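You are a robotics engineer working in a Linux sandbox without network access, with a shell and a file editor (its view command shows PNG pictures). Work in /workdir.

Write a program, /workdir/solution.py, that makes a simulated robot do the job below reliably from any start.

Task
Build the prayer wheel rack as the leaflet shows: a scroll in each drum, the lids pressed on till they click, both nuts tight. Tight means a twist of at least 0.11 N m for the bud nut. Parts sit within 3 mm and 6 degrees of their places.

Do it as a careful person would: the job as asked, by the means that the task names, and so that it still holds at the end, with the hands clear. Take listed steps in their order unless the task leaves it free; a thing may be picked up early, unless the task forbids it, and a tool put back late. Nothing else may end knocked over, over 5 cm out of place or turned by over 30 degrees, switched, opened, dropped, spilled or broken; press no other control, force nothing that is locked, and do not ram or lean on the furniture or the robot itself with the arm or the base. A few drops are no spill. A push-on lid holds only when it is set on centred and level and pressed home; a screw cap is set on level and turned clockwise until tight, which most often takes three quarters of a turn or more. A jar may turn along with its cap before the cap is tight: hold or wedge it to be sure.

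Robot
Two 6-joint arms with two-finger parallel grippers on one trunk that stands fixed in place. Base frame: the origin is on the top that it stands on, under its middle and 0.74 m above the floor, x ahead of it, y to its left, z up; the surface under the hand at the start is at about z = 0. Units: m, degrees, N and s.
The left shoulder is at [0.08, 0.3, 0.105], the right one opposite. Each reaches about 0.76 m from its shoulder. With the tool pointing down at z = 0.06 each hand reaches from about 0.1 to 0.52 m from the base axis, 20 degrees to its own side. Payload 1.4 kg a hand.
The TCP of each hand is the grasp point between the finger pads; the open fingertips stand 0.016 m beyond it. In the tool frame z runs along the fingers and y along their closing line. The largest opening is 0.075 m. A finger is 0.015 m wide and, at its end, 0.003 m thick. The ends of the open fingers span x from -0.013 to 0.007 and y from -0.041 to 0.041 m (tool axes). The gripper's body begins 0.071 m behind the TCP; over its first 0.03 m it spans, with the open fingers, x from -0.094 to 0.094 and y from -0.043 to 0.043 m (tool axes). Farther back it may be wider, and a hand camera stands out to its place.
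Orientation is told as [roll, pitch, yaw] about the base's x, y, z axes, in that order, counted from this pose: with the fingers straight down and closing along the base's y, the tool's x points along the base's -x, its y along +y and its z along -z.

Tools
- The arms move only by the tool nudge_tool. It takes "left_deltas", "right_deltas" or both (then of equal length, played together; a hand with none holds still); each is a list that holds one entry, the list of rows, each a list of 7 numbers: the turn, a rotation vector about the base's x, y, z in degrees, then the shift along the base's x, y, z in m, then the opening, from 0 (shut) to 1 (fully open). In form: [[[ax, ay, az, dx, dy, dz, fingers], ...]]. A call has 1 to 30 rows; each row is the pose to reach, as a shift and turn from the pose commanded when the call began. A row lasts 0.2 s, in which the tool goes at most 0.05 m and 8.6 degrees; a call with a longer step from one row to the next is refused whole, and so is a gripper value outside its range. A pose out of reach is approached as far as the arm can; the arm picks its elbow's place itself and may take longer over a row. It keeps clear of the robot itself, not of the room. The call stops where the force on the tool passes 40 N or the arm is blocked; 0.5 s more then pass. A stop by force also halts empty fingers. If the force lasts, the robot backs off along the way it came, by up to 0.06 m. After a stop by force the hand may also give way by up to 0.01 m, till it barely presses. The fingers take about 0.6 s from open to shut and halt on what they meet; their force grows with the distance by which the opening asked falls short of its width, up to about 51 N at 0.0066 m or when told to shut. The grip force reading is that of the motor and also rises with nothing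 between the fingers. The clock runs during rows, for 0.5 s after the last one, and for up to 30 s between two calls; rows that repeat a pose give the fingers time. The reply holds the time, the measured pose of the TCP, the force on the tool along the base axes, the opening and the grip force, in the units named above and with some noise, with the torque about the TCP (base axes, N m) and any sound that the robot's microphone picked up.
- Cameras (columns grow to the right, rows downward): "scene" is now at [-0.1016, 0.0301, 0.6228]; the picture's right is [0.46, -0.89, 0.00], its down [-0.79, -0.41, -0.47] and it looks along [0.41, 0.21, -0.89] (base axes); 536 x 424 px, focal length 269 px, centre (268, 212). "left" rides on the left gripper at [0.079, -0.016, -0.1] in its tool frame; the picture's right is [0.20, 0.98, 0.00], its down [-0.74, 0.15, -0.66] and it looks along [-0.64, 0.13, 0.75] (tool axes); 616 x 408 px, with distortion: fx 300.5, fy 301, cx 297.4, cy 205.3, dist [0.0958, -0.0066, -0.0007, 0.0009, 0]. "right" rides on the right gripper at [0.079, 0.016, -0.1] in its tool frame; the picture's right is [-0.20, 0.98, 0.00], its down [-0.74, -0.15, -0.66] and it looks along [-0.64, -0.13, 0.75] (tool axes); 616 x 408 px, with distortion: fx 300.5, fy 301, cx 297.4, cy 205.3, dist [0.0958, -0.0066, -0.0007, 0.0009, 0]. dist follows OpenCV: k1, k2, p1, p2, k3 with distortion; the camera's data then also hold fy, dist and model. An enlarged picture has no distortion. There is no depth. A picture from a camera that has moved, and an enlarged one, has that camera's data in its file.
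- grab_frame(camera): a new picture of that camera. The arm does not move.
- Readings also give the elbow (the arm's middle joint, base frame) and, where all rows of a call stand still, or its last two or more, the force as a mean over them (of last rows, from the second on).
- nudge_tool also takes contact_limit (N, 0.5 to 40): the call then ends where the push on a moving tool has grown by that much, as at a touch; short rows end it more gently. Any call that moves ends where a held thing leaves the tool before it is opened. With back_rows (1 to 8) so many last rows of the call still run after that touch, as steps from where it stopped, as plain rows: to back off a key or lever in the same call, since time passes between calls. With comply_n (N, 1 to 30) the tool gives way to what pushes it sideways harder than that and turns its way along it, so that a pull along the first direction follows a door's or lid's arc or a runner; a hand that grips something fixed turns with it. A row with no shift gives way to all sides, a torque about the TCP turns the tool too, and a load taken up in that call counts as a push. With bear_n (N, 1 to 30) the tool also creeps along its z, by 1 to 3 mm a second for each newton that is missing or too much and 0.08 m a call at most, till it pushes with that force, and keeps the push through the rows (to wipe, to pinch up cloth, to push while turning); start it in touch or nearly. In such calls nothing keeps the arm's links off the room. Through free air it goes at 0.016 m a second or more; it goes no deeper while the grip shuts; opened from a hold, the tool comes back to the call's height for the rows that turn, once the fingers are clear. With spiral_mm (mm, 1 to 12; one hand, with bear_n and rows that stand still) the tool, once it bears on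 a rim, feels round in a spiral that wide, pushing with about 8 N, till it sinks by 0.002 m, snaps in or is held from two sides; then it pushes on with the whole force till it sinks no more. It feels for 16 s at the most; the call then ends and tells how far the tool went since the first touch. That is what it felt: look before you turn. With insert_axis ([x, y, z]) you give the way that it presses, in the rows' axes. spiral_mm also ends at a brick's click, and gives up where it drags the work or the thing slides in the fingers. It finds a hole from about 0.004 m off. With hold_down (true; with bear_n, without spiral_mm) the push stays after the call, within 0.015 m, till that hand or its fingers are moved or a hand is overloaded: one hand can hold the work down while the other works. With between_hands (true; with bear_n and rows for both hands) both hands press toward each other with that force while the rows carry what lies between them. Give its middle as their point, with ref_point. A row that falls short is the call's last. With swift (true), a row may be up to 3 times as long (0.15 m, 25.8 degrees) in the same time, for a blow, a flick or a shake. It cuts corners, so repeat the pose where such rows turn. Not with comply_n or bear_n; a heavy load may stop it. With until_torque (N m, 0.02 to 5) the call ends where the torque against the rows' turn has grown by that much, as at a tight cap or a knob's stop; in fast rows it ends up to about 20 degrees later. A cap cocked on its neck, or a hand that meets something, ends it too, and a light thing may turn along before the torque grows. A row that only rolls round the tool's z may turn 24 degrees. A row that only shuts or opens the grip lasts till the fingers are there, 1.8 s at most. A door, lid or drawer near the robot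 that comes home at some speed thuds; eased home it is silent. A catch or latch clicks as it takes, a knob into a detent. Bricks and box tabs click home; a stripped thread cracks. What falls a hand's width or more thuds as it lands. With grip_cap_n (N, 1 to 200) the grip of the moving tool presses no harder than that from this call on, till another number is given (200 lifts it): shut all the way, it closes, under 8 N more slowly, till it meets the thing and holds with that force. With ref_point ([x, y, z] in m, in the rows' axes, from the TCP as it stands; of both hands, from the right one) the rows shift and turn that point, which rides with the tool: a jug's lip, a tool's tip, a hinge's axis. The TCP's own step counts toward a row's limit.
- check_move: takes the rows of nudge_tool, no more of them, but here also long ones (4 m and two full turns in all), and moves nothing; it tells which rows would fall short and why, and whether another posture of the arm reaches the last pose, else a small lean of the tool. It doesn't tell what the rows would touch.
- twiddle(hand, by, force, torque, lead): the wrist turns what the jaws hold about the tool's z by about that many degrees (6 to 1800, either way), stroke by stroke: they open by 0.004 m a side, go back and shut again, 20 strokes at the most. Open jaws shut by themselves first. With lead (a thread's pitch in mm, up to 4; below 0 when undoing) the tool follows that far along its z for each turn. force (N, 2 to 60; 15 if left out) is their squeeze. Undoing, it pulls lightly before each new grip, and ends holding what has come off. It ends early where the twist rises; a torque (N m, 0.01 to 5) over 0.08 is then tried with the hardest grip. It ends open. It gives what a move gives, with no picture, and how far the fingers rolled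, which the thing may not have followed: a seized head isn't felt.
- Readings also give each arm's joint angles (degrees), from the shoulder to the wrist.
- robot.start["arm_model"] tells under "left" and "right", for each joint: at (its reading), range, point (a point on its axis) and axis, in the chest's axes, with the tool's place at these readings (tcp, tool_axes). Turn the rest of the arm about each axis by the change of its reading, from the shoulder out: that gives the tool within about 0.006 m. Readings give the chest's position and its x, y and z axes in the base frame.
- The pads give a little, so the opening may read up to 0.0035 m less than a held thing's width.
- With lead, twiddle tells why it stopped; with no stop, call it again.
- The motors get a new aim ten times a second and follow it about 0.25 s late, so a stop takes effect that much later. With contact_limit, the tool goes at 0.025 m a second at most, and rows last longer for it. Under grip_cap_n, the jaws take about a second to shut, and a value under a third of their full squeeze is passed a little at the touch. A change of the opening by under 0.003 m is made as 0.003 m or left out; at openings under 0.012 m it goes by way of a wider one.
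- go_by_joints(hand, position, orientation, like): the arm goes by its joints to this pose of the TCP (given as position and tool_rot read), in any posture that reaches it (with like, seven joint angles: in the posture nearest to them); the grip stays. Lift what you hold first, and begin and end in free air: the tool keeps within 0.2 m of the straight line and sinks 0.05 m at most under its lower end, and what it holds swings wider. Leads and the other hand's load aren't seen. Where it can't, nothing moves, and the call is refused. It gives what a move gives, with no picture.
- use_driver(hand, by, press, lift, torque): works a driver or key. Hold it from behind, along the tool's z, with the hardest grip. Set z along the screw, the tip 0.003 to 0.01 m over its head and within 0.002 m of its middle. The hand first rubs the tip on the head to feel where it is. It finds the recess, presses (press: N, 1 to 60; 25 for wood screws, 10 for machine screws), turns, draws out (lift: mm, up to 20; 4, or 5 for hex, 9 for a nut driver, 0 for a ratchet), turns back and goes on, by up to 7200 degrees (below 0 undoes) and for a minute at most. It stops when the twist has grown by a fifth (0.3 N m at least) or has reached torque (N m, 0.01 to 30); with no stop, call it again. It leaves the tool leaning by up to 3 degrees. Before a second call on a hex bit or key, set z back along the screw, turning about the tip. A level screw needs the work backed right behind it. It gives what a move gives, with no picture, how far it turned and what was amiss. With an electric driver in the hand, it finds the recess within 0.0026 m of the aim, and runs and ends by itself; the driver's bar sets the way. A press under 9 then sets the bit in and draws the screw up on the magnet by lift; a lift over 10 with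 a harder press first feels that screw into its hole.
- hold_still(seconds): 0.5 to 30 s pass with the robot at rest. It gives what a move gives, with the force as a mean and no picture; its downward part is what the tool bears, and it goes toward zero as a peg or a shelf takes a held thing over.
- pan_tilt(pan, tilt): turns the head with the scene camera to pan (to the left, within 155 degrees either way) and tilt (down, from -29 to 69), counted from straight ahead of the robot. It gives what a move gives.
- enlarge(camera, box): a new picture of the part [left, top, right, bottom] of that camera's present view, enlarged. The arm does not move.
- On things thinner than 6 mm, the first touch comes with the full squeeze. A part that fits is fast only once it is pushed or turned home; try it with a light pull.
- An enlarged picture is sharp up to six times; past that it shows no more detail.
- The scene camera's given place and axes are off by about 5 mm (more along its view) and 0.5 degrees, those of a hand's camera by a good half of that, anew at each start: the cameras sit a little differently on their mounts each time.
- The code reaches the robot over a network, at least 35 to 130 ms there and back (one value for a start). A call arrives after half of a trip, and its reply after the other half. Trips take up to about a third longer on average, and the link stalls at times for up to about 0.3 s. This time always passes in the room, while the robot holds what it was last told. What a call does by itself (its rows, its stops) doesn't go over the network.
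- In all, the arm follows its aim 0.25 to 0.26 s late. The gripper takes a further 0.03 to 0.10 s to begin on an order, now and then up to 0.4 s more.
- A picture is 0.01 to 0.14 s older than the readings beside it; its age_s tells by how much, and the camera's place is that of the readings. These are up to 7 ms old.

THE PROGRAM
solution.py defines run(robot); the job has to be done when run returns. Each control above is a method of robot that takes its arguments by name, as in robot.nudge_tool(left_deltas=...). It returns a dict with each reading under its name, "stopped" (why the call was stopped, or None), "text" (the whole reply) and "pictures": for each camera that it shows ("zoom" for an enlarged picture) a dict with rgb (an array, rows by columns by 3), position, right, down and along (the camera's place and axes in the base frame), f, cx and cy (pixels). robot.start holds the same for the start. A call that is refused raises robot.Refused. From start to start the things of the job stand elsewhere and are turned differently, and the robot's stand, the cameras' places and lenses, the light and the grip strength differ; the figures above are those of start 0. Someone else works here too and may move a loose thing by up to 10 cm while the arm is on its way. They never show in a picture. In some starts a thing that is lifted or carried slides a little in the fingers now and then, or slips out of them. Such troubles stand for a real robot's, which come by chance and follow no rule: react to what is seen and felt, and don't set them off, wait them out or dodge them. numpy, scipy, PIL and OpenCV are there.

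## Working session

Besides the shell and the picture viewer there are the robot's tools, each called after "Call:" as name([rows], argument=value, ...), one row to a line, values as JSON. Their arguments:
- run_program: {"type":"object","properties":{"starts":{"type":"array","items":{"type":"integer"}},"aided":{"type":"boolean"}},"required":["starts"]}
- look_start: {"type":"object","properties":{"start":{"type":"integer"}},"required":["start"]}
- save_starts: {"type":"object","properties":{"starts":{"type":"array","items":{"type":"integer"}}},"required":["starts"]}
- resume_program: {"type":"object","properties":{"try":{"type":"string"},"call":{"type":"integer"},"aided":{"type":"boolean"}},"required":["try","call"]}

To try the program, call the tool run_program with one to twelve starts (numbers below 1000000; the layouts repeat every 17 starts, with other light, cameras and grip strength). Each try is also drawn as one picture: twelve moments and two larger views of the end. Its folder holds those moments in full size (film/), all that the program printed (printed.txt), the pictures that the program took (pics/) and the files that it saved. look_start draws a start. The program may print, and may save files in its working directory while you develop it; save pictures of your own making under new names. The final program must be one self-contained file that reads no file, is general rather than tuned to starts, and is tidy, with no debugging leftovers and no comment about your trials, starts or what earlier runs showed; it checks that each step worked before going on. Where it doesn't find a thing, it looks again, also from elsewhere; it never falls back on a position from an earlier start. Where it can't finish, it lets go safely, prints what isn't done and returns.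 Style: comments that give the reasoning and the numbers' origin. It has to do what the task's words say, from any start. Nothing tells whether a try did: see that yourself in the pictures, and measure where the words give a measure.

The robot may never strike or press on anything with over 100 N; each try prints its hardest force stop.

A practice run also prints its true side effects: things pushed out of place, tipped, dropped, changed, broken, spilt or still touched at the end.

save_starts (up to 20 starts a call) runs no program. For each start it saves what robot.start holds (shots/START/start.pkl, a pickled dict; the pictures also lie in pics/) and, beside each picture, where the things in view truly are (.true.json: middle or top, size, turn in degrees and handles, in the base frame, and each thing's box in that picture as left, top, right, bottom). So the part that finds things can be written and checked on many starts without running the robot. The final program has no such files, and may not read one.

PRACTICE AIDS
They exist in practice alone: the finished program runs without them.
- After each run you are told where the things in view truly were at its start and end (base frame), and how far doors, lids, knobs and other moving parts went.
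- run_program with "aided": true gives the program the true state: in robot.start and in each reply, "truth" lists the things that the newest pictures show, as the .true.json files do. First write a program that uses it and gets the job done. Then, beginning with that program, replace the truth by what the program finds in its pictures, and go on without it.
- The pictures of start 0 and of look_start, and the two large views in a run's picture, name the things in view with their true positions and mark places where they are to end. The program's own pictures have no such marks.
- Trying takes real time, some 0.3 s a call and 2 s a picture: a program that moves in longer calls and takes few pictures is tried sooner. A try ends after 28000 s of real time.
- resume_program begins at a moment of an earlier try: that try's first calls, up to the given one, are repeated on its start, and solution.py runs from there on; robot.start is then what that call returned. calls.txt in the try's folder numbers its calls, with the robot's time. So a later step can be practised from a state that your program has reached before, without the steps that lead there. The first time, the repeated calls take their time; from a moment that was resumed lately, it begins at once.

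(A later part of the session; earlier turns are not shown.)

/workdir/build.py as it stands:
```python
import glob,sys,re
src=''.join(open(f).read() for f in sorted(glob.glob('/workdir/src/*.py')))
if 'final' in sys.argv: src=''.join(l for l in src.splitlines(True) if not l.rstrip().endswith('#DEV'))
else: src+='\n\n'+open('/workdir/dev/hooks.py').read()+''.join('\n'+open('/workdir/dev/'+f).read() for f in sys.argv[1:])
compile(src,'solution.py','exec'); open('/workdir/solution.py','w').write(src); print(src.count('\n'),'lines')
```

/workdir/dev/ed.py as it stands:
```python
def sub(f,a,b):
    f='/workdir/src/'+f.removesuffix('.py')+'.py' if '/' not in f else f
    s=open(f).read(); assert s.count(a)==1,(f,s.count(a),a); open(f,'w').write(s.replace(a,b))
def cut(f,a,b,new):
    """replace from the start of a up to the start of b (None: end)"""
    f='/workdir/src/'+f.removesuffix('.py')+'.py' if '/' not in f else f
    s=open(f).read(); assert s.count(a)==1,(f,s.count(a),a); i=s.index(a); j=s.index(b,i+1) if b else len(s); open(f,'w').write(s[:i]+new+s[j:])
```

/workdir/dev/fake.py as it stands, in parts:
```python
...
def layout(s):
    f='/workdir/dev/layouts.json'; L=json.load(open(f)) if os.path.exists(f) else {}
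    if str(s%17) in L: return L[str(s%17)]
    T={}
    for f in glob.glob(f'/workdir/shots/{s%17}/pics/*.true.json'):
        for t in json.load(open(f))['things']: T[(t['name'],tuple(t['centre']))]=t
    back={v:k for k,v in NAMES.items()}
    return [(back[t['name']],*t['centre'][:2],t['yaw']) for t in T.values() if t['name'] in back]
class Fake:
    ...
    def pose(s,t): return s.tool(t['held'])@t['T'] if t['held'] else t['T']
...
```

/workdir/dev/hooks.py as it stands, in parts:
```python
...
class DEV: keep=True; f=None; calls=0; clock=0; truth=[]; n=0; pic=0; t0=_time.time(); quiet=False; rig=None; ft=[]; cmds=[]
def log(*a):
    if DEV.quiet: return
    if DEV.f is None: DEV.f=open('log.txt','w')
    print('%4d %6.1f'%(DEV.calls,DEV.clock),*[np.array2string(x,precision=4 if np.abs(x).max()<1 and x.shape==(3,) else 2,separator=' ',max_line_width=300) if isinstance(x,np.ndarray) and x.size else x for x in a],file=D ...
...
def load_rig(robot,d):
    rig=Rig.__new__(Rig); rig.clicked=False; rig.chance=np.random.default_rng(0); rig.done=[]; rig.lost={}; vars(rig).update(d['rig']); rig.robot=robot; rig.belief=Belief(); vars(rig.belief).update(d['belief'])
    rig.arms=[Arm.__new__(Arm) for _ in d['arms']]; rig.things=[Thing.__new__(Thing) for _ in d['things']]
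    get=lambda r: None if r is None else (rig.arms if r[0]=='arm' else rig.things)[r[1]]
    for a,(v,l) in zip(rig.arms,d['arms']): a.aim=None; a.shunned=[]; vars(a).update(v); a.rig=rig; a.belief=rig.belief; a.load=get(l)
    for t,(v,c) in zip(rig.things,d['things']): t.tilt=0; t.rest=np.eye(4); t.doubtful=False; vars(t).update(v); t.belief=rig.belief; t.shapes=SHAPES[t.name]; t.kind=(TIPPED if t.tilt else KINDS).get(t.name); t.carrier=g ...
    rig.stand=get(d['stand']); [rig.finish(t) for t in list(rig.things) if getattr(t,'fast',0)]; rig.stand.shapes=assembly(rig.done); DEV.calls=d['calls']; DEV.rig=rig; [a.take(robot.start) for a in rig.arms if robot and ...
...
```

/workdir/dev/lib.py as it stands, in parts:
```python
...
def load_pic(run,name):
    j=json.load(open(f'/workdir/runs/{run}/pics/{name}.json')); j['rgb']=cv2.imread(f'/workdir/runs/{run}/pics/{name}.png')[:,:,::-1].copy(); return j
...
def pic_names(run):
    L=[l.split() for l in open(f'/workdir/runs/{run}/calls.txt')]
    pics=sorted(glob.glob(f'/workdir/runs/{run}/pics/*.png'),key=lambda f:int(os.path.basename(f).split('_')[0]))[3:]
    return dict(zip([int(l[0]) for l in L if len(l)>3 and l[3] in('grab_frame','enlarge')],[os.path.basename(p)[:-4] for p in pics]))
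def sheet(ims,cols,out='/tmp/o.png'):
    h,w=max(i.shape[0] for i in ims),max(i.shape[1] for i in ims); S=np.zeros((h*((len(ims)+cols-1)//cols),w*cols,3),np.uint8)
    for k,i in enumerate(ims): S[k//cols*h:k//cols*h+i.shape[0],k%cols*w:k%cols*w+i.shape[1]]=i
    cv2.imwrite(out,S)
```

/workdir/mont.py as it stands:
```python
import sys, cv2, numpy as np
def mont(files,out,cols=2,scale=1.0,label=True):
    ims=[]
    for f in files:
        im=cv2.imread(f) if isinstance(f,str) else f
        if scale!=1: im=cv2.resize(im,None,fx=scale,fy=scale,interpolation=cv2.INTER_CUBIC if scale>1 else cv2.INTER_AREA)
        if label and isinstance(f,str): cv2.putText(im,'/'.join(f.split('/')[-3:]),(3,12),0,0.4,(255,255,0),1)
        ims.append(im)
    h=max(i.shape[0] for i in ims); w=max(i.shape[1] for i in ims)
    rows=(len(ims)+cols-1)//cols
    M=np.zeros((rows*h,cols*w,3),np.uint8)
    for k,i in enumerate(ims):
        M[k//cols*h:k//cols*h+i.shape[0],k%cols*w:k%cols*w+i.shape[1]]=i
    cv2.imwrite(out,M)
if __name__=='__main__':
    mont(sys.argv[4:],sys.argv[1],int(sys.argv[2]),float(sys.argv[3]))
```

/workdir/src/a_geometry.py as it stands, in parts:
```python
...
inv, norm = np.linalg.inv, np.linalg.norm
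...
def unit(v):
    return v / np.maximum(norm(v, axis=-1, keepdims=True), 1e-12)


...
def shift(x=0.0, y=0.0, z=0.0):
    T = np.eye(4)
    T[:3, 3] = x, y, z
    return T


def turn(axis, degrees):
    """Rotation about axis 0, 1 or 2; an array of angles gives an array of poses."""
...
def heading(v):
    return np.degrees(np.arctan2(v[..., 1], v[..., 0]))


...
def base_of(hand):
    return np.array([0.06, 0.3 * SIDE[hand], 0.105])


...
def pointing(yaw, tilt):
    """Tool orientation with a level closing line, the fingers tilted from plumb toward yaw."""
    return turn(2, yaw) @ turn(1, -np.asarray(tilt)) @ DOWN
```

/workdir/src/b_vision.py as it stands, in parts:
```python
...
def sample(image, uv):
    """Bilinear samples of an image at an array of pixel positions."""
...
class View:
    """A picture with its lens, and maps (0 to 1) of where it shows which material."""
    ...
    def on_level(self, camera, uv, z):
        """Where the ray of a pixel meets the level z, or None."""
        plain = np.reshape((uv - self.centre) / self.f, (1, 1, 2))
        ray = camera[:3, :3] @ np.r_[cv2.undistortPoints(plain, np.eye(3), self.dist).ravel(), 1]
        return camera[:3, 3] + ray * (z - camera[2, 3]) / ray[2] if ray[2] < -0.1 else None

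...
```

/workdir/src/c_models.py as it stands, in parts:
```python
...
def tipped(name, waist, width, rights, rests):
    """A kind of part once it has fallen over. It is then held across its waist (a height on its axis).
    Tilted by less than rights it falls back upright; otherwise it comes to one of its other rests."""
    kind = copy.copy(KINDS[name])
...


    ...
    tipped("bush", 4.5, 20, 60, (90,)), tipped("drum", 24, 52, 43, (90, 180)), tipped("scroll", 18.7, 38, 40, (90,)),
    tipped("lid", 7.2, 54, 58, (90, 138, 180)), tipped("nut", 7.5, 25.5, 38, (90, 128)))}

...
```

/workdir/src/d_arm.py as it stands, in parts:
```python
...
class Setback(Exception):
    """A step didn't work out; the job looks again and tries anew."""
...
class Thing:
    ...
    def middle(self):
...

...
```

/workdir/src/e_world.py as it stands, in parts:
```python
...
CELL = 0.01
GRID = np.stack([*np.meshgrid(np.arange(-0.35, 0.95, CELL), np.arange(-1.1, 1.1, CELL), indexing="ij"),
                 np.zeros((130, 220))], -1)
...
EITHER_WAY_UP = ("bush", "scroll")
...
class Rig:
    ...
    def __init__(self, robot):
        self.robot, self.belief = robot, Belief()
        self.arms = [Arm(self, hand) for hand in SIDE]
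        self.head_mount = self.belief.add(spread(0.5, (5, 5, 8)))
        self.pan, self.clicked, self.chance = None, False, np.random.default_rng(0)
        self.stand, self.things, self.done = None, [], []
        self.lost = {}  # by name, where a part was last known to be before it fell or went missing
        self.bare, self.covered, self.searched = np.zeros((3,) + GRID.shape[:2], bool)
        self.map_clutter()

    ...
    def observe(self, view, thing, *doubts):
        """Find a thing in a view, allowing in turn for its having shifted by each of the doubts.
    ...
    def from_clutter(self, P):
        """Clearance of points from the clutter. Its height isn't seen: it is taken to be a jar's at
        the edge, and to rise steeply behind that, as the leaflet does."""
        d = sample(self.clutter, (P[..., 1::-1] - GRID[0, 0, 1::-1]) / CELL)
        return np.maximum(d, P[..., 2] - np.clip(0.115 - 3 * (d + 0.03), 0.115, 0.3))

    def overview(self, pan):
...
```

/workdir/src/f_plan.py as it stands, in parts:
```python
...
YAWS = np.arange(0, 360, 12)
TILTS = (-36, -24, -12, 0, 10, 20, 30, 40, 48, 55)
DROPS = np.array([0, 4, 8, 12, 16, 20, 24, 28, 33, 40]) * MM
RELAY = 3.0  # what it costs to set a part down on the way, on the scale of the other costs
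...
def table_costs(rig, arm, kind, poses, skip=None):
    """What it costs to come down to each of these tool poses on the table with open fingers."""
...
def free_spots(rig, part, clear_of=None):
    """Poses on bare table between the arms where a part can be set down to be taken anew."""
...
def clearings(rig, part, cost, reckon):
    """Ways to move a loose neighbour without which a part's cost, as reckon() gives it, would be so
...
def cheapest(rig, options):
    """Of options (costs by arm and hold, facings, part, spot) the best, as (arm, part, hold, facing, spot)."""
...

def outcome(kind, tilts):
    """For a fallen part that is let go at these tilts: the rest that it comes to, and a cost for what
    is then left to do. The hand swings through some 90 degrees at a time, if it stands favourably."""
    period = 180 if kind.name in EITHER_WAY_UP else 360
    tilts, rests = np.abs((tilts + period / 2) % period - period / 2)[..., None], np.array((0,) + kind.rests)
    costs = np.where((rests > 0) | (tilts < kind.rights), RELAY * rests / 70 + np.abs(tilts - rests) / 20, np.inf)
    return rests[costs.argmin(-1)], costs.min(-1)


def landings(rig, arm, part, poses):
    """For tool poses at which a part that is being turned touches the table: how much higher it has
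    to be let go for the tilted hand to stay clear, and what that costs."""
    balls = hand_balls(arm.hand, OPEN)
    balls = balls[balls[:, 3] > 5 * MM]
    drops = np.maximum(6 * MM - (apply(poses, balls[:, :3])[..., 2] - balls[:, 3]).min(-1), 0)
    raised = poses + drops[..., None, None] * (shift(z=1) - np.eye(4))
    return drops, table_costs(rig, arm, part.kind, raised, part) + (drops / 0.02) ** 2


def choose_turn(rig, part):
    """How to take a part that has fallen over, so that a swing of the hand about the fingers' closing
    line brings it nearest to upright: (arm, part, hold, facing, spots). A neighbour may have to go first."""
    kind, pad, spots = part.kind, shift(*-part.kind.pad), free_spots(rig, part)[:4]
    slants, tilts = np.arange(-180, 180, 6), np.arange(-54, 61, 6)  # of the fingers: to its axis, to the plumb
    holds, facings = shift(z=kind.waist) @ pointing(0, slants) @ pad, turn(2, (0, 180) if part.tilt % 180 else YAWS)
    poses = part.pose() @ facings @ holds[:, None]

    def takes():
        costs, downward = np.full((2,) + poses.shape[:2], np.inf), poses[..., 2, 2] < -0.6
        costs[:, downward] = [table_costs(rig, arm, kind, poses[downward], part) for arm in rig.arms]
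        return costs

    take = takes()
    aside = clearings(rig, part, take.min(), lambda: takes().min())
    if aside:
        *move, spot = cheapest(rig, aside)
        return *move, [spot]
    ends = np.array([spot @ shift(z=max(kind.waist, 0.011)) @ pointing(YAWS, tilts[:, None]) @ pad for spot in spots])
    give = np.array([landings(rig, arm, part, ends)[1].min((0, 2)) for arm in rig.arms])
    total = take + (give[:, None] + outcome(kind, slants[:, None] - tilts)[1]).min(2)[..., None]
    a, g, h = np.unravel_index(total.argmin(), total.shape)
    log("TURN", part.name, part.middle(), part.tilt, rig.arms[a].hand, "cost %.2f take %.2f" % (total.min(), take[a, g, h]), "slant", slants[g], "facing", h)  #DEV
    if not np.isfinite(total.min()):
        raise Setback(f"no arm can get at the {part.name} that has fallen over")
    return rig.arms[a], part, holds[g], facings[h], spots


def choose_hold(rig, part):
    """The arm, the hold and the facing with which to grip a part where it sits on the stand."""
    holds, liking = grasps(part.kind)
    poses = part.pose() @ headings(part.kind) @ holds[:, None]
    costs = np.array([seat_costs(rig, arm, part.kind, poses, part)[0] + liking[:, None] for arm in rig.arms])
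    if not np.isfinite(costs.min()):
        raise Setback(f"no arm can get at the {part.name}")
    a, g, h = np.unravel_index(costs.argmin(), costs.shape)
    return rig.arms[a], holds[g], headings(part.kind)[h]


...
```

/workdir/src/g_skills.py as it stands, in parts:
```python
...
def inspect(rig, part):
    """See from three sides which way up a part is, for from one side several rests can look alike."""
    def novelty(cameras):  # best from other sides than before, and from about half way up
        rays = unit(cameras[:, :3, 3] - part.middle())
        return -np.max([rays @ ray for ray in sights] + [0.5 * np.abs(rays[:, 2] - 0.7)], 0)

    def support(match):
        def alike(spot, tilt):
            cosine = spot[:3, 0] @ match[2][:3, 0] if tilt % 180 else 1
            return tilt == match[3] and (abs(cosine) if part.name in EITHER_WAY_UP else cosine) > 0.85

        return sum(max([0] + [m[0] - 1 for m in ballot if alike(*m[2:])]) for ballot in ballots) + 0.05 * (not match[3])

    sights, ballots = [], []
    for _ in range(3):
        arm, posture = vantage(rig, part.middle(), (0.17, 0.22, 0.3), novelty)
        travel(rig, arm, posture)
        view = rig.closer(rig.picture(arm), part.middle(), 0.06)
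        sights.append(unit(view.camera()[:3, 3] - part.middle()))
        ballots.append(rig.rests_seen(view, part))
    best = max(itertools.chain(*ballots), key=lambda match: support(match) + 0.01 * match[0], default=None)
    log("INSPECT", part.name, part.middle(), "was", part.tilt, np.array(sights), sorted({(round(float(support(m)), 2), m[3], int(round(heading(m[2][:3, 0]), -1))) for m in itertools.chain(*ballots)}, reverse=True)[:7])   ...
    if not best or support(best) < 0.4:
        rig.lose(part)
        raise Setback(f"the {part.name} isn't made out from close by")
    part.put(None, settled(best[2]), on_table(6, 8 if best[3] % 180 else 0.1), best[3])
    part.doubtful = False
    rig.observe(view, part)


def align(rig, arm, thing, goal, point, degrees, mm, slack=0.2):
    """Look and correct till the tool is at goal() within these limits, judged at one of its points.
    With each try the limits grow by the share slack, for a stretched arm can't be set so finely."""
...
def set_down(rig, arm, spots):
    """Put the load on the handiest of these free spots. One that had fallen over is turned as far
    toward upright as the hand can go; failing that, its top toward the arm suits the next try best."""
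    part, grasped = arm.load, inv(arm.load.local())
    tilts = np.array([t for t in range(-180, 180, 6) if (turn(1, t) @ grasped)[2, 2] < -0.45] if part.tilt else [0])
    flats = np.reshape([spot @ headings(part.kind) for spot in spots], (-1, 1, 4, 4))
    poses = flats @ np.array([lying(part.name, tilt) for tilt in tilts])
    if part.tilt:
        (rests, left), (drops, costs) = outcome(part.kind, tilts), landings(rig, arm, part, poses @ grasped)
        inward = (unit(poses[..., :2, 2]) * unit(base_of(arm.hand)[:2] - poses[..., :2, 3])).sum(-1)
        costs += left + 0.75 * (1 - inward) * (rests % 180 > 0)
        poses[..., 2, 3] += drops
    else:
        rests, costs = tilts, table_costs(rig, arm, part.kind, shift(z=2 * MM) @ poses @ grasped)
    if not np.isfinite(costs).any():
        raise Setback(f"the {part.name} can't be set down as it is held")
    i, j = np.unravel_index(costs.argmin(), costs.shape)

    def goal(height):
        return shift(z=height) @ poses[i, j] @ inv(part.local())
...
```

View /tmp/o.png

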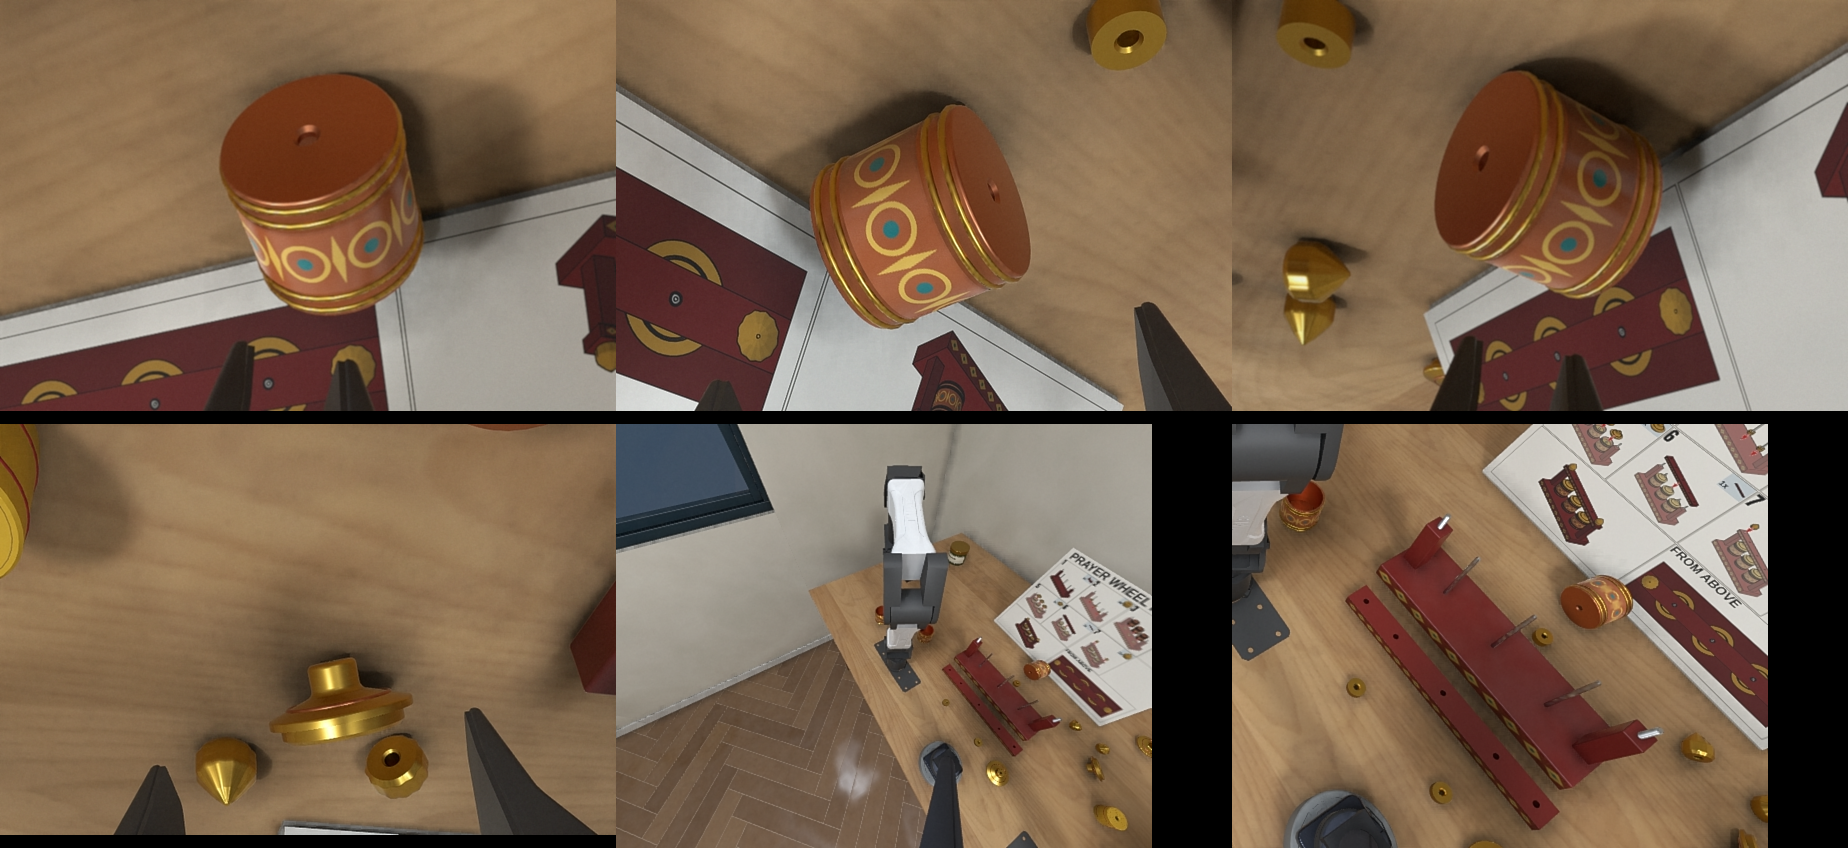

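```bash
cd /workdir; export OMP_NUM_THREADS=1; cat > dev/t71.py <<'E'
from lib import *
ims=[]
for run in sorted(glob.glob('/workdir/runs/02[57]_*')):
    run=os.path.basename(run); N=pic_names(run)
    for c in sorted(N)[:40]:
        if 'scene' not in N[c]: continue
        pic=load_pic(run,N[c]); v=View(pic)
        if abs(heading(v.told[:3,2]))>5: continue
        im=pic['rgb'][:,:,::-1].copy(); cv2.putText(im,run+' '+N[c],(5,15),0,0.5,(0,255,0),1); ims.append(im); break
sheet(ims,4)
E
cd dev; python t71.py
```

```text
(no output)
```

View /tmp/o.png

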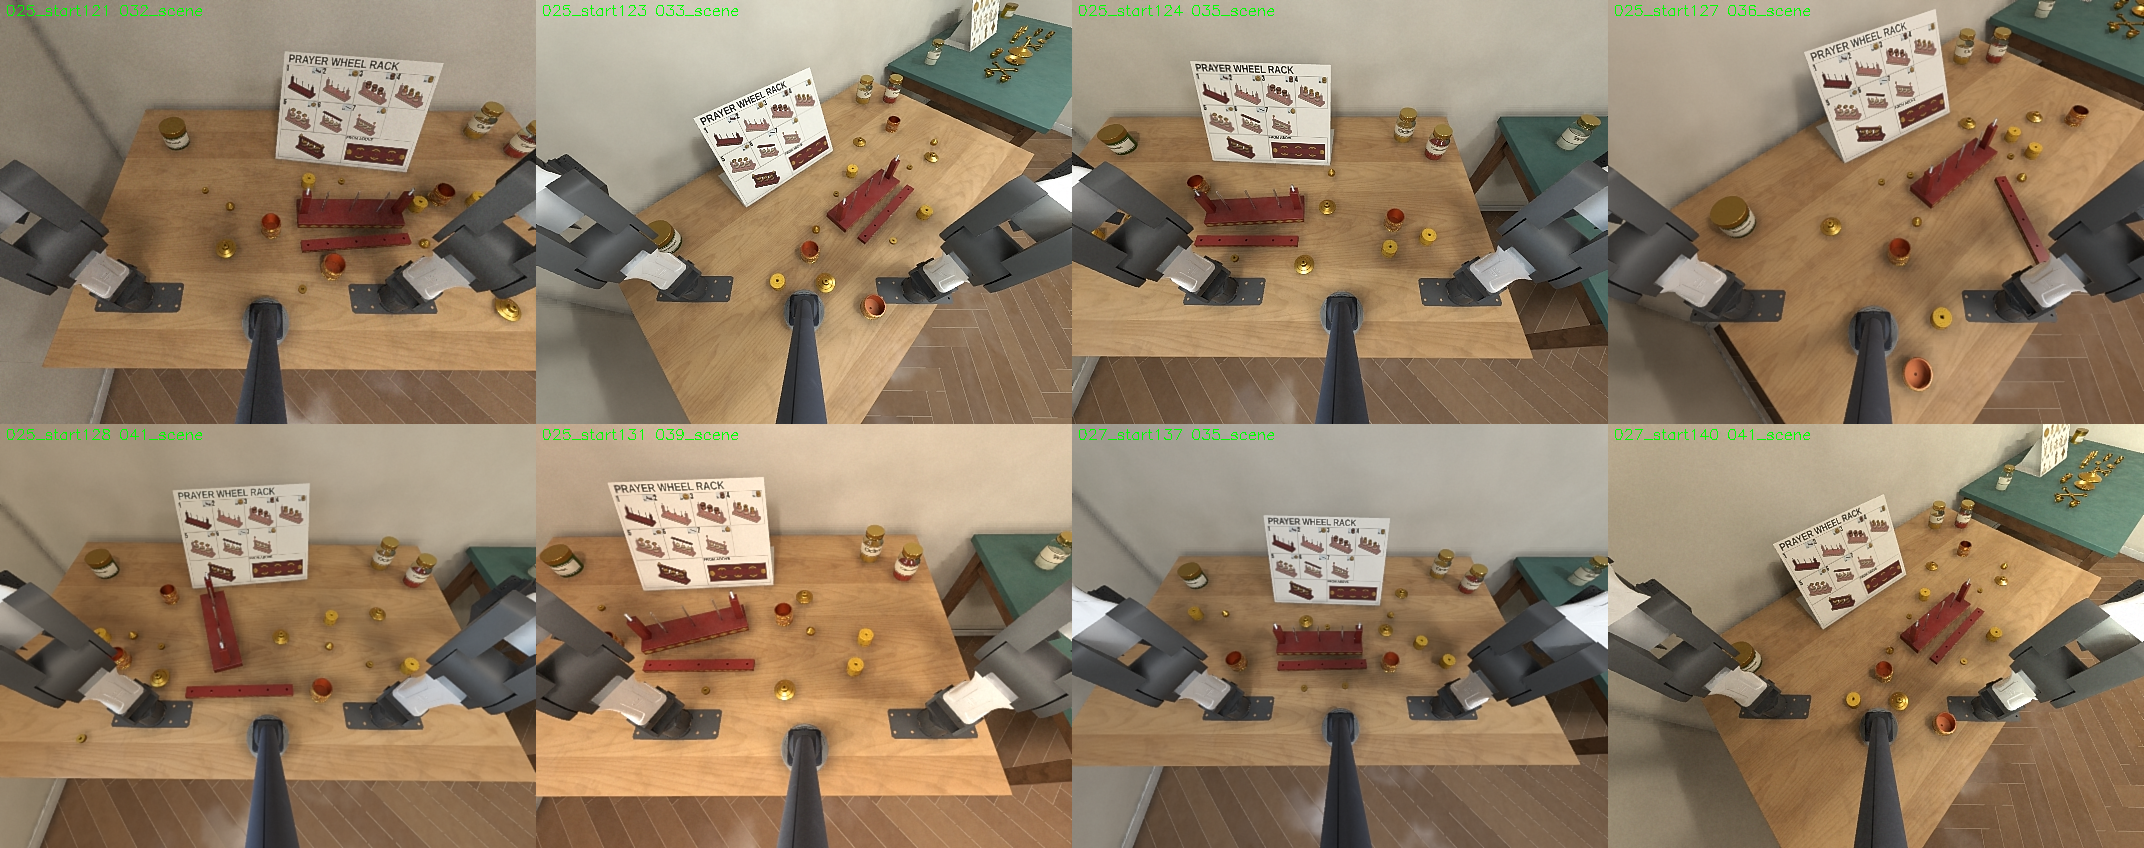

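```bash
cd /workdir; export OMP_NUM_THREADS=1; cat > dev/t72.py <<'E'
from lib import *
for run,name,o,c in (('025_start121','032_scene',(0,0),[(276,158),(408,171),(285,52),(443,63)]),('025_start131','039_scene',(536,424),[(643,590),(773,584),(609,482),(764,477)]),('025_start128','041_scene',(0,424),[(192,587),(307,586),(173,490),(310,484)])):
    v=View(load_pic(run,name)); c=np.array(c,float)-o
    b=[v.on_level(v.told,p,0) for p in c[:2]]; e=unit(b[1]-b[0])
    for k in range(2):
        ray=v.told[:3,:3]@np.r_[(c[2+k]-v.centre)/v.f,1]; t=((b[k]-v.told[:3,3])@e)/(ray@e); P=v.told[:3,3]+t*ray
        print(run,b[k],P,'len %.3f slope %.0f'%(norm(P-b[k]),np.degrees(np.arcsin(P[2]/norm(P-b[k])))))
    # from equal width
    rays=[v.told[:3,:3]@np.r_[(c[2+k]-v.centre)/v.f,1] for k in range(2)]
    for z in (0.15,0.2,0.25,0.3):
        P=[v.told[:3,3]+r*(z-v.told[2,3])/r[2] for r in rays]; print(z,norm(P[0]-P[1]),norm(b[0]-b[1]),P[0]-b[0])
E
cd dev; python t72.py
```

```text
025_start121 [ 0.511 -0.028  0.   ] [ 0.664 -0.049  0.258] len 0.300 slope 59
025_start121 [ 0.454 -0.45   0.   ] [ 0.613 -0.472  0.255] len 0.301 slope 58
0.15 0.5462111043059312 0.4258214251516855 [ 0.372 -0.035  0.15 ]
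0.2 0.48905213566780537 0.4258214251516855 [ 0.271 -0.028  0.2  ]
0.25 0.43189316702967945 0.4258214251516855 [ 0.169 -0.022  0.25 ]
0.3 0.37473419839155353 0.4258214251516855 [ 0.067 -0.015  0.3  ]
025_start131 [0.478 0.523 0.   ] [0.638 0.533 0.256] len 0.303 slope 58
025_start131 [0.504 0.102 0.   ] [0.673 0.112 0.252] len 0.304 slope 56
0.15 0.543742339094243 0.4219302851986988 [0.369 0.163 0.15 ]
0.2 0.4868536239766197 0.4219302851986988 [0.271 0.091 0.2  ]
0.25 0.4299649088589964 0.4219302851986988 [0.173 0.019 0.25 ]
0.3 0.3730761937413732 0.4219302851986988 [ 0.075 -0.052  0.3  ]
025_start128 [0.513 0.274 0.   ] [0.635 0.275 0.274] len 0.300 slope 66
025_start128 [ 0.517 -0.145  0.   ] [ 0.751 -0.143  0.236] len 0.332 slope 45
0.15 0.5477761219482576 0.41917338602211984 [0.376 0.098 0.15 ]
0.2 0.49047736442228934 0.41917338602211984 [0.274 0.059 0.2  ]
0.25 0.43317860689632093 0.41917338602211984 [0.171 0.02  0.25 ]
0.3 0.37587984937035257 0.41917338602211984 [ 0.069 -0.019  0.3  ]
```

```bash
cd /workdir; cat > /tmp/e1.py <<'E'
import sys; sys.path.insert(0,'/workdir/dev'); from ed import *
cut('f_plan','def outcome(kind, tilts):','def landings(','''def outcome(kind, tilts):
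    """For a fallen part that is let go at these tilts: the rest that it comes to, and a cost for
    how far it has to topple for that."""
    period = 180 if kind.name in EITHER_WAY_UP else 360
    tilts, rests = np.abs((tilts + period / 2) % period - period / 2)[..., None], np.array((0,) + kind.rests)
    costs = np.where((rests > 0) == (tilts > kind.rights), np.abs(tilts - rests) / 20, np.inf)
    return rests[costs.argmin(-1)], costs.min(-1)


''')
cut('f_plan','def choose_turn(rig, part):','def choose_hold(','''def prospects(rig, part, spots):
    """What it still costs to get a fallen part upright: once it is let go (by its tilt, the spot and
    its heading), and while it is held (by the arm and the fingers' slant to the part's axis). The
    hand swings through 90 degrees at best, and only with the part lying at a favourable heading."""
    kind, half = part.kind, len(YAWS) // 2
    ends = np.array([spot @ shift(z=max(kind.waist, 0.011)) @ pointing(YAWS, SWINGS[:, None]) @ shift(*-kind.pad)
                     for spot in spots])
    drops, costs = np.swapaxes([landings(rig, arm, part, ends) for arm in rig.arms], 0, 1)  # by arm, spot, swing, yaw
    rests, topple = outcome(kind, SLANTS)
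    after = np.tile(np.where(rests == 0, topple, np.inf)[:, None, None], (1, len(spots), len(YAWS)))

    def held(slants):
        tilts = np.round((slants[:, None] - SWINGS + 180) / 6).astype(int) % len(SLANTS)
        return (costs.min((1, 3))[:, None] + after.min((1, 2))[tilts]).min(2)

    for rest in kind.rests:  # each builds on those that are nearer upright
        along, against = (np.where(drops > 0, np.inf, costs + held(SWINGS + side * rest)[:, None, :, None]).min((0, 2))
                          for side in (1, -1))
        left = RELAY + np.minimum(along, np.roll(against, half, 1))
        for k in np.flatnonzero(rests == rest):
            after[k] = topple[k] + (np.roll(left, half * (SLANTS[k] < 0), 1) if rest < 180 else left.min(1)[:, None])
    return after, held(SLANTS)


def choose_turn(rig, part):
    """How to take a part that has fallen over, so that a swing of the hand about the fingers' closing
    line brings it nearest to upright: (arm, part, hold, facing, spots). A neighbour may have to go first."""
    kind, spots = part.kind, free_spots(rig, part)[:5]
    holds = shift(z=kind.waist) @ pointing(0, SLANTS) @ shift(*-kind.pad)
    facings = turn(2, (0, 180) if part.tilt % 180 else YAWS)
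    poses = part.pose() @ facings @ holds[:, None]

    def takes():
        costs, downward = np.full((2,) + poses.shape[:2], np.inf), poses[..., 2, 2] < -0.6
        costs[:, downward] = [table_costs(rig, arm, kind, poses[downward], part) for arm in rig.arms]
        return costs

    take = takes()
    aside = clearings(rig, part, take.min(), lambda: takes().min())
    if aside:
        *move, spot = cheapest(rig, aside)
        return *move, [spot]
    total = take + prospects(rig, part, spots)[1][..., None]
    a, g, h = np.unravel_index(total.argmin(), total.shape)
    log("TURN", part.name, part.middle(), part.tilt, rig.arms[a].hand, "cost %.2f take %.2f" % (total.min(), take[a, g, h]), "slant", SLANTS[g], "facing", h)  #DEV
    if not np.isfinite(total.min()):
        raise Setback(f"no arm can get at the {part.name} that has fallen over")
    return rig.arms[a], part, holds[g], facings[h], spots


''')
sub('f_plan','''DROPS = np''','''SLANTS, SWINGS = np.arange(-180, 180, 6), np.arange(-54, 61, 6)  # fingers to a fallen part's axis, to the plumb
DROPS = np''')
sub('g_skills','''    toward upright as the hand can go; failing that, its top toward the arm suits the next try best."""''','''    toward upright as the hand can go, or else laid so that it suits the next swing best."""''')
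sub('g_skills','''    tilts = np.array([t for t in range(-180, 180, 6) if (turn(1, t) @ grasped)[2, 2] < -0.45] if part.tilt else [0])
''','''    downward = (turn(1, SLANTS) @ grasped)[:, 2, 2] < -0.45
    tilts = SLANTS[downward] if part.tilt else [0]
''')
sub('g_skills','''        (rests, left), (drops, costs) = outcome(part.kind, tilts), landings(rig, arm, part, poses @ grasped)
        inward = (unit(poses[..., :2, 2]) * unit(base_of(arm.hand)[:2] - poses[..., :2, 3])).sum(-1)
        costs += left + 0.75 * (1 - inward) * (rests % 180 > 0)
''','''        rests, (drops, costs) = outcome(part.kind, tilts)[0], landings(rig, arm, part, poses @ grasped)
        costs += prospects(rig, part, spots)[0][downward].reshape(len(tilts), -1).T
''')
sub('g_skills','''support(best) < 0.4''','''support(best) < 0.25''')
sub('g_skills','''    part.doubtful = False
    rig.observe(view, part)
''','''    part.doubtful = False
    rig.observe(view, part)
    # What stopped a rolling part, and is wider than a jar, is the leaflet's front.
    if rig.clutter[norm(GRID - part.middle(), axis=-1) < 0.14].min() < -0.075:
        rig.fronts.append(part.middle())
''')
sub('e_world','''        the edge, and to rise steeply behind that, as the leaflet does."""
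        d = sample(self.clutter, (P[..., 1::-1] - GRID[0, 0, 1::-1]) / CELL)
        return np.maximum(d, P[..., 2] - np.clip(0.115 - 3 * (d + 0.03), 0.115, 0.3))
''','''        the edge, and to rise steeply behind that. The leaflet's front slopes up from the table at 58 degrees."""
        d = sample(self.clutter, (P[..., 1::-1] - GRID[0, 0, 1::-1]) / CELL)
        clear = np.maximum(d, P[..., 2] - np.clip(0.115 - 3 * (d + 0.03), 0.115, 0.3))
        for point in self.fronts:
            sloping = np.maximum(clear, 0.87 * (d + CELL) + 0.5 * P[..., 2])
            clear = np.where(norm((P - point)[..., :2], axis=-1) < 0.2, sloping, clear)
        return clear
''')
sub('e_world','''        self.lost = {}  #''','''        self.fronts = []  # places where the clutter is known to be the leaflet's front
        self.lost = {}  #''')
sub('c_models','''tipped("lid", 7.2, 54, 58, (90, 138, 180))''','''tipped("lid", 7.2, 54, 70, (138, 180))''')
sub('../dev/hooks','rig.lost={};','rig.lost={}; rig.fronts=[];')
E
cat dev/ed.py; cat dev/fake.py | head -150
```

```text
def sub(f,a,b):
    f='/workdir/src/'+f.removesuffix('.py')+'.py' if '/' not in f else f
    s=open(f).read(); assert s.count(a)==1,(f,s.count(a),a); open(f,'w').write(s.replace(a,b))
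def cut(f,a,b,new):
    """replace from the start of a up to the start of b (None: end)"""
    f='/workdir/src/'+f.removesuffix('.py')+'.py' if '/' not in f else f
    s=open(f).read(); assert s.count(a)==1,(f,s.count(a),a); i=s.index(a); j=s.index(b,i+1) if b else len(s); open(f,'w').write(s[:i]+new+s[j:])
"""offline stand-in: python fake.py START  (kinematics, flat pictures, no forces)"""
import sys,os,pickle,json,glob,time
exec(compile(open('/workdir/solution.py').read(),'/workdir/solution.py','exec'))
COL={'red':(120,35,38),'gold':(190,140,35),'plain':(150,105,25),'copper':(165,80,45),'steel':(150,150,150),'black':(45,45,45),None:(45,45,45),'white':(225,225,220)}
def layout(s):
    f='/workdir/dev/layouts.json'; L=json.load(open(f)) if os.path.exists(f) else {}
    if str(s%17) in L: return L[str(s%17)]
    T={}
    for f in glob.glob(f'/workdir/shots/{s%17}/pics/*.true.json'):
        for t in json.load(open(f))['things']: T[(t['name'],tuple(t['centre']))]=t
    back={v:k for k,v in NAMES.items()}
    return [(back[t['name']],*t['centre'][:2],t['yaw']) for t in T.values() if t['name'] in back]
class Fake:
    class Refused(Exception): pass
    def __init__(s,n):
        s.S=S=pickle.load(open(f'/workdir/shots/{n%17}/start.pkl','rb')); s.rng=np.random.default_rng(n); s.clock=0; s.head=S['head pan, tilt']
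        s.things=[dict(name=k,T=shift(x,y)@turn(2,yaw),held=None) for k,x,y,yaw in layout(n)]; s.q,s.cmd,s.off,s.w,s.lens={},{},{},{},{}
        for h in SIDE:
            T=shift(*S[h+'_position']); T[:3,:3]=Rotation.from_euler('xyz',S[h+'_tool_rot'],degrees=True).as_matrix(); T=T@DOWN
            s.cmd[h]=T; s.q[h]=inverse(h,T); s.off[h]=s.rng.normal(size=6)*1.5; s.w[h]=0.075; s.lens[h]=inv(T)@View(S['pictures'][h]).told
        s.scene0=View(S['pictures']['scene']).told; s.h0=s.headT()
        s.start=s.reply(); s.start['pictures']={c:s.render(c) for c in('left','right','scene')}
    def headT(s): return shift(-0.15,0,0.6)@turn(2,s.head[0])@turn(1,s.head[1])
    def tool(s,h): return forward(h,s.q[h]+s.off[h])
    def reply(s,text='',stopped=None):
        r=dict(stopped=stopped,text=text,clock=s.clock,pictures={}); r['head pan, tilt']=s.head
        for h,sd in SIDE.items():
            a=s.q[h]; T=forward(h,a); r[h+'_position']=T[:3,3].round(4); r[h+'_tool_rot']=Rotation.from_matrix((T@DOWN)[:3,:3]).as_euler('xyz',degrees=True).round(1)
            r[h+'_joint angles']=np.round([-sd*a[0],a[1],0,a[2],a[3],sd*a[4]+90,sd*a[5]],1); r[h+'_gripper_width']=s.w[h]; r[h+'_gripper_force']=0
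            for k in('ft_force','torque','mean force'): r[h+'_'+k]=[0,0,0]
        return r
    def pose(s,t): return s.tool(t['held'])@t['T'] if t['held'] else t['T']
    def render(s,c,box=None):
        p=dict(s.S['pictures'][c]); H,W=p['rgb'].shape[:2]
        if c=='scene': told=s.headT()@inv(s.h0)@s.scene0; cam=told@step(np.r_[.005,-.004,.003,.003,.002,.005])
        else: told=forward(c,s.q[c])@s.lens[c]; cam=s.tool(c)@s.lens[c]@step(np.r_[.003,0,.002,.001,-.002,.003])
        if box:
            assert 0<=box[0]<box[2]<=W and 0<=box[1]<box[3]<=H,box
            k=W/(box[2]-box[0]); p.update(f=p['f']*k,fy=p['f']*k,cx=(p['cx']-box[0])*k,cy=(p['cy']-box[1])*k,dist=[0]*5)
        p.update(position=told[:3,3],right=told[:3,0],down=told[:3,1],along=told[:3,2])
        v=View({**p,'rgb':p['rgb'][:8,:8]}); im=np.empty((H*3,W*3,3),np.uint8); im[:]=(185,145,102); items=[]
        def add(T,shapes):
            for sh in shapes:
                if isinstance(sh,Wedge): P=sh.corners.reshape(-1,3)
                elif isinstance(sh,Box): P=sh.centre+np.array(list(itertools.product((-1,1),repeat=3)))*(sh.half-sh.bevel*.3)
                else: P=sh.outline(inv(T)[:3,3])[0]
                P=apply(T,P)
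                if len(P)>2 and P[:,2].min()>0.012:
                    z=norm(P.mean(0))+(0.15 if isinstance(sh,Box) and sh.half[0]>.1 and sh.half[1]>.03 else 0)-(0.02 if isinstance(sh,Ring) else 0)
                    items.append((z,P,(90,40,15) if isinstance(sh,Ring) else COL[sh.colour]))
        for t in s.things: add(inv(cam)@s.pose(t),SHAPES[t['name']])
        for h in SIDE: add(inv(cam)@s.tool(h),finger_shapes(s.w[h])[:8])
        for z,P,col in sorted(items,key=lambda i:-i[0]): cv2.fillConvexPoly(im,cv2.convexHull(np.clip((v.project(P)*3+1)*16,-3e5,3e5).astype(np.int32)),col,cv2.LINE_8,4)
        p['rgb']=cv2.resize(im,(W,H),interpolation=cv2.INTER_AREA); return p
    def grab_frame(s,camera): return dict(stopped=None,text='',pictures={camera:s.render(camera)})
    def enlarge(s,camera,box): return dict(stopped=None,text='',pictures={'zoom':s.render(camera,box)})
    def pan_tilt(s,pan,tilt): s.head=[pan,tilt]; s.clock+=1.5; return s.reply()
    def hold_still(s,seconds): s.clock+=seconds; return s.reply()
    def check_move(s,**k): return dict(stopped=None,text='every row is in reach')
    def go_by_joints(s,hand,position,orientation,like=None):
        T=shift(*position); T[:3,:3]=Rotation.from_euler('xyz',orientation,degrees=True).as_matrix(); s.aim(hand,T@DOWN); return s.reply()
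    def aim(s,h,T):
        c=inverse(h,T); assert room_in_joints(c)>-0.1,c
        s.cmd[h]=T; L=LAG*s.rng.uniform(.9,1.1,6); s.q[h]=np.clip(s.q[h],c-L,c+L)
    def nudge_tool(s,left_deltas=None,right_deltas=None,**k):
        for h,rows in(('left',left_deltas),('right',right_deltas)):
            if not rows: continue
            rows=np.array(rows[0]); assert 1<=len(rows)<=30 and np.isfinite(rows).all(); T0=s.cmd[h]
            for r in rows:
                T=T0.copy(); T[:3,3]+=r[3:6]; T[:3,:3]=Rotation.from_rotvec(r[:3],degrees=True).as_matrix()@T0[:3,:3]; d=gap(s.cmd[h],T)
                assert norm(d[3:])<=.05 and norm(d[:3])<=np.radians(8.6),d
                s.aim(h,T); s.fingers(h,r[6]*OPEN); s.clock+=.2
        s.clock+=.6; r=s.reply(); r['heard']='snap' if any(t['held'] and t['name']=='lid' and s.pose(t)[2,3]<0.075 for t in s.things) and s.clock-getattr(s,'t',0)>0 and len((left_deltas or right_deltas)[0])==3 else None; return r
    def fingers(s,h,w):
        held=[t for t in s.things if t['held']==h]
        if held:
            t=held[0]; K=KINDS[t['name']]
            if w>s.w[h]:
                T=s.pose(t); t['held']=None; st=[t for t in s.things if t['name']=='stand'][0]['T']; L=inv(st)@T; x=min(K.places,key=lambda x:abs(x*MM-L[0,3]))
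                if norm(L[:2,3]-[x*MM,0])<.004 and L[2,3]<K.tip: t['T']=st@shift(x*MM,0,K.seat); print('seated',t['name'],x,'off',(L[:3,3]-[x*MM,0,K.seat])*1000)
                else:
                    tl=np.degrees(np.arccos(np.clip(T[2,2],-1,1))); K2=TIPPED.get(t['name']); rest=0
                    if K2: rest=int(outcome(K2,np.array([tl]))[0][0]) if tl>K2.rights+5 else 0
                    m=apply(T,K.height/2*UP); t['T']=shift(*m[:2])@turn(2,heading(T[:3,2] if rest else T[:3,0]))@lying(t['name'],rest); print('put',t['name'],m,'tilt %.0f rest'%tl,rest)
                s.w[h]=w
            return
        s.w[h]=w
        for t in s.things:
            K=(TIPPED if t['T'][2,2]<0.9 and not t['held'] else KINDS).get(t['name'])
            if K and w<K.width and not t['held']:
                p=apply(inv(t['T'])@s.tool(h),K.pad)
                if (abs(p[1])<.012 and abs(p[0])<.14 if K.name=='rail' else norm(p[:2])<.01) and -.003<p[2]<K.height+.005:
                    t['T']=inv(s.tool(h))@t['T']; t['T'][1,3]-=apply(t['T'],p[2]*UP)[1]; t['held']=h; s.w[h]=K.width; return
if __name__=='__main__':
    n=int(sys.argv[1]); os.makedirs(f'/workdir/fake/{n}',exist_ok=True); os.chdir(f'/workdir/fake/{n}'); t=time.time()
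    R=Fake(n); run(R); print('clock',round(R.clock),'calls',DEV.calls,'real',round(time.time()-t))
```

```bash
cd /workdir; sed -i "s#sub('../dev/hooks',#sub('/workdir/dev/hooks.py',#" /tmp/e1.py; python /tmp/e1.py && python build.py x_fall.py; cat dev/t62.py; cat dev/plan_test.py
```

```text
2453 lines
from lib import *
import re
D={}
for f in sorted(glob.glob('/workdir/runs/02[25]_start*/log.txt')):
    load=None; goal=None; first=False
    for l in open(f):
        w=l.split()
        if len(w)<4: continue
        if w[2]=='held': load=w[3]; first=True
        if w[2] in('SEATED','SETBACK','set'): load=None
        if w[2]=='travel': goal=np.array(re.findall(r'\[(.*?)\]',l)[-1].split(),float)
        if w[2]=='follow' and goal is not None:
            m=np.array(re.findall(r'\[(.*?)\]',l)[0].split(),float); hand=w[3]
            J=jacobian(hand,goal); b=np.degrees(-J[5]/STIFFNESS)
            if 'CUT' not in l and (first or load is None): D.setdefault(load,[]).append((m,b))
            goal=None; first=False
for k,v in D.items():
    M,B=map(np.array,zip(*v)); W=(M*B).sum()/(B*B).sum(); print(k,len(v),'W %.2f'%W,'per joint',(M*B).sum(0)[1:5]/(B*B).sum(0)[1:5],'rms before',np.sqrt((M**2).mean(0)),'after',np.sqrt(((M-W*B)**2).mean(0)))
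"""python dev/plan_test.py L [seed]: the whole job without pictures; the belief is the truth"""
import sys
exec(open('/workdir/dev/fake.py').read().split("if __name__")[0].replace("exec(compile(open('/workdir/solution.py').read(),'/workdir/solution.py','exec'))","exec(open('/workdir/dev/lib.py').read())"))
class Stub(Fake):
    def render(s,c,box=None): return s.S['pictures'][c]
    def fingers(s,h,w): s.w[h]=w if w>0 else WIDTH[0]
    def nudge_tool(s,**k):
        r=Fake.nudge_tool(s,**k); r['heard']='snap' if WIDTH[0]==KINDS['lid'].width else None; return r
WIDTH=[0]
def look(rig,arm,thing=None): return None
def examine(*a): return True
Rig.observe=lambda *a: True
Rig.picture=lambda *a: None
Rig.in_sight=lambda *a: False
Rig.survey=lambda *a: None
def explore(*a): pass
def truth_error(*a): pass
def checkpoint(*a): pass
_reach=reach_for
def reach_for(rig,arm,part,goal): WIDTH[0]=part.kind.width; _reach(rig,arm,part,goal)
def gauge(*a): pass
def align(*a,**k): pass
def look_on_stand(*a): pass
LOADED=LOADED*0
def tighten(rig,nut):
    arm,hold,arc=choose_stroke(rig,nut); reach_for(rig,arm,nut,lambda height=0.0: shift(z=height)@nut.pose()@turn(2,arc[0])@hold); rig.finish(nut); rise(arm,0.05)
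def setup(L,seed):
    R=Stub(L+17*seed)
    for h in SIDE: R.off[h]*=0
    rig=Rig(R); rng=np.random.default_rng(seed*17+L)
    for a in rig.arms: rig.belief.x[a.slot]=rng.multivariate_normal(np.zeros(len(a.slot)),a.unknown)*0.7*bool(seed)
    for k,x,y,yaw in layout(L):
        t=Thing(rig.belief,k,shift(x,y)@turn(2,yaw),on_table(1)); rig.things.append(t)
        if k=='stand': rig.stand=t
    seen={}
    for f in glob.glob(f'/workdir/shots/{L}/pics/*.true.json'):
        for t in json.load(open(f))['things']:
            if t['name'] not in NAMES.values() and 'size' in t and 'centre' in t: seen[(t['name'],tuple(t['centre']))]=t
    for t in seen.values():
        if max(t['size'])<0.6: rig.covered|=Box((0,0,0),np.array(t['size'])/MM).distance(apply(inv(shift(*t['centre'][:2])@turn(2,t.get('yaw',0))),GRID))<0.005
    rig.bare=~rig.covered; rig.map_clutter()
    for k in KINDS:
        n=sum(t.name==k for t in rig.things)
        if n<len(KINDS[k].places):
            t=Thing(rig.belief,k,np.eye(4),on_table(1)); t.anchor=free_spots(rig,t)[0]; rig.things.append(t)
    for a in rig.arms: a.swing([tucked(a,a.q[0]),tucked(a,60*SIDE[a.hand])])
    return rig
if __name__=='__main__':
    L=int(sys.argv[1]); seed=int(sys.argv[2]) if sys.argv[2:] else 0
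    os.makedirs(f'/workdir/fake/p{L}_{seed}',exist_ok=True); os.chdir(f'/workdir/fake/p{L}_{seed}'); t0=time.time()
    rig=setup(L,seed); import io
    with contextlib.redirect_stdout(io.StringIO()) as out: build(rig); stow(rig)
    print(L,seed,'done',len(rig.done),'clock %.0f real %.0f'%(rig.robot.clock,time.time()-t0),out.getvalue().replace('\n',' | ')[:420],flush=True)
```

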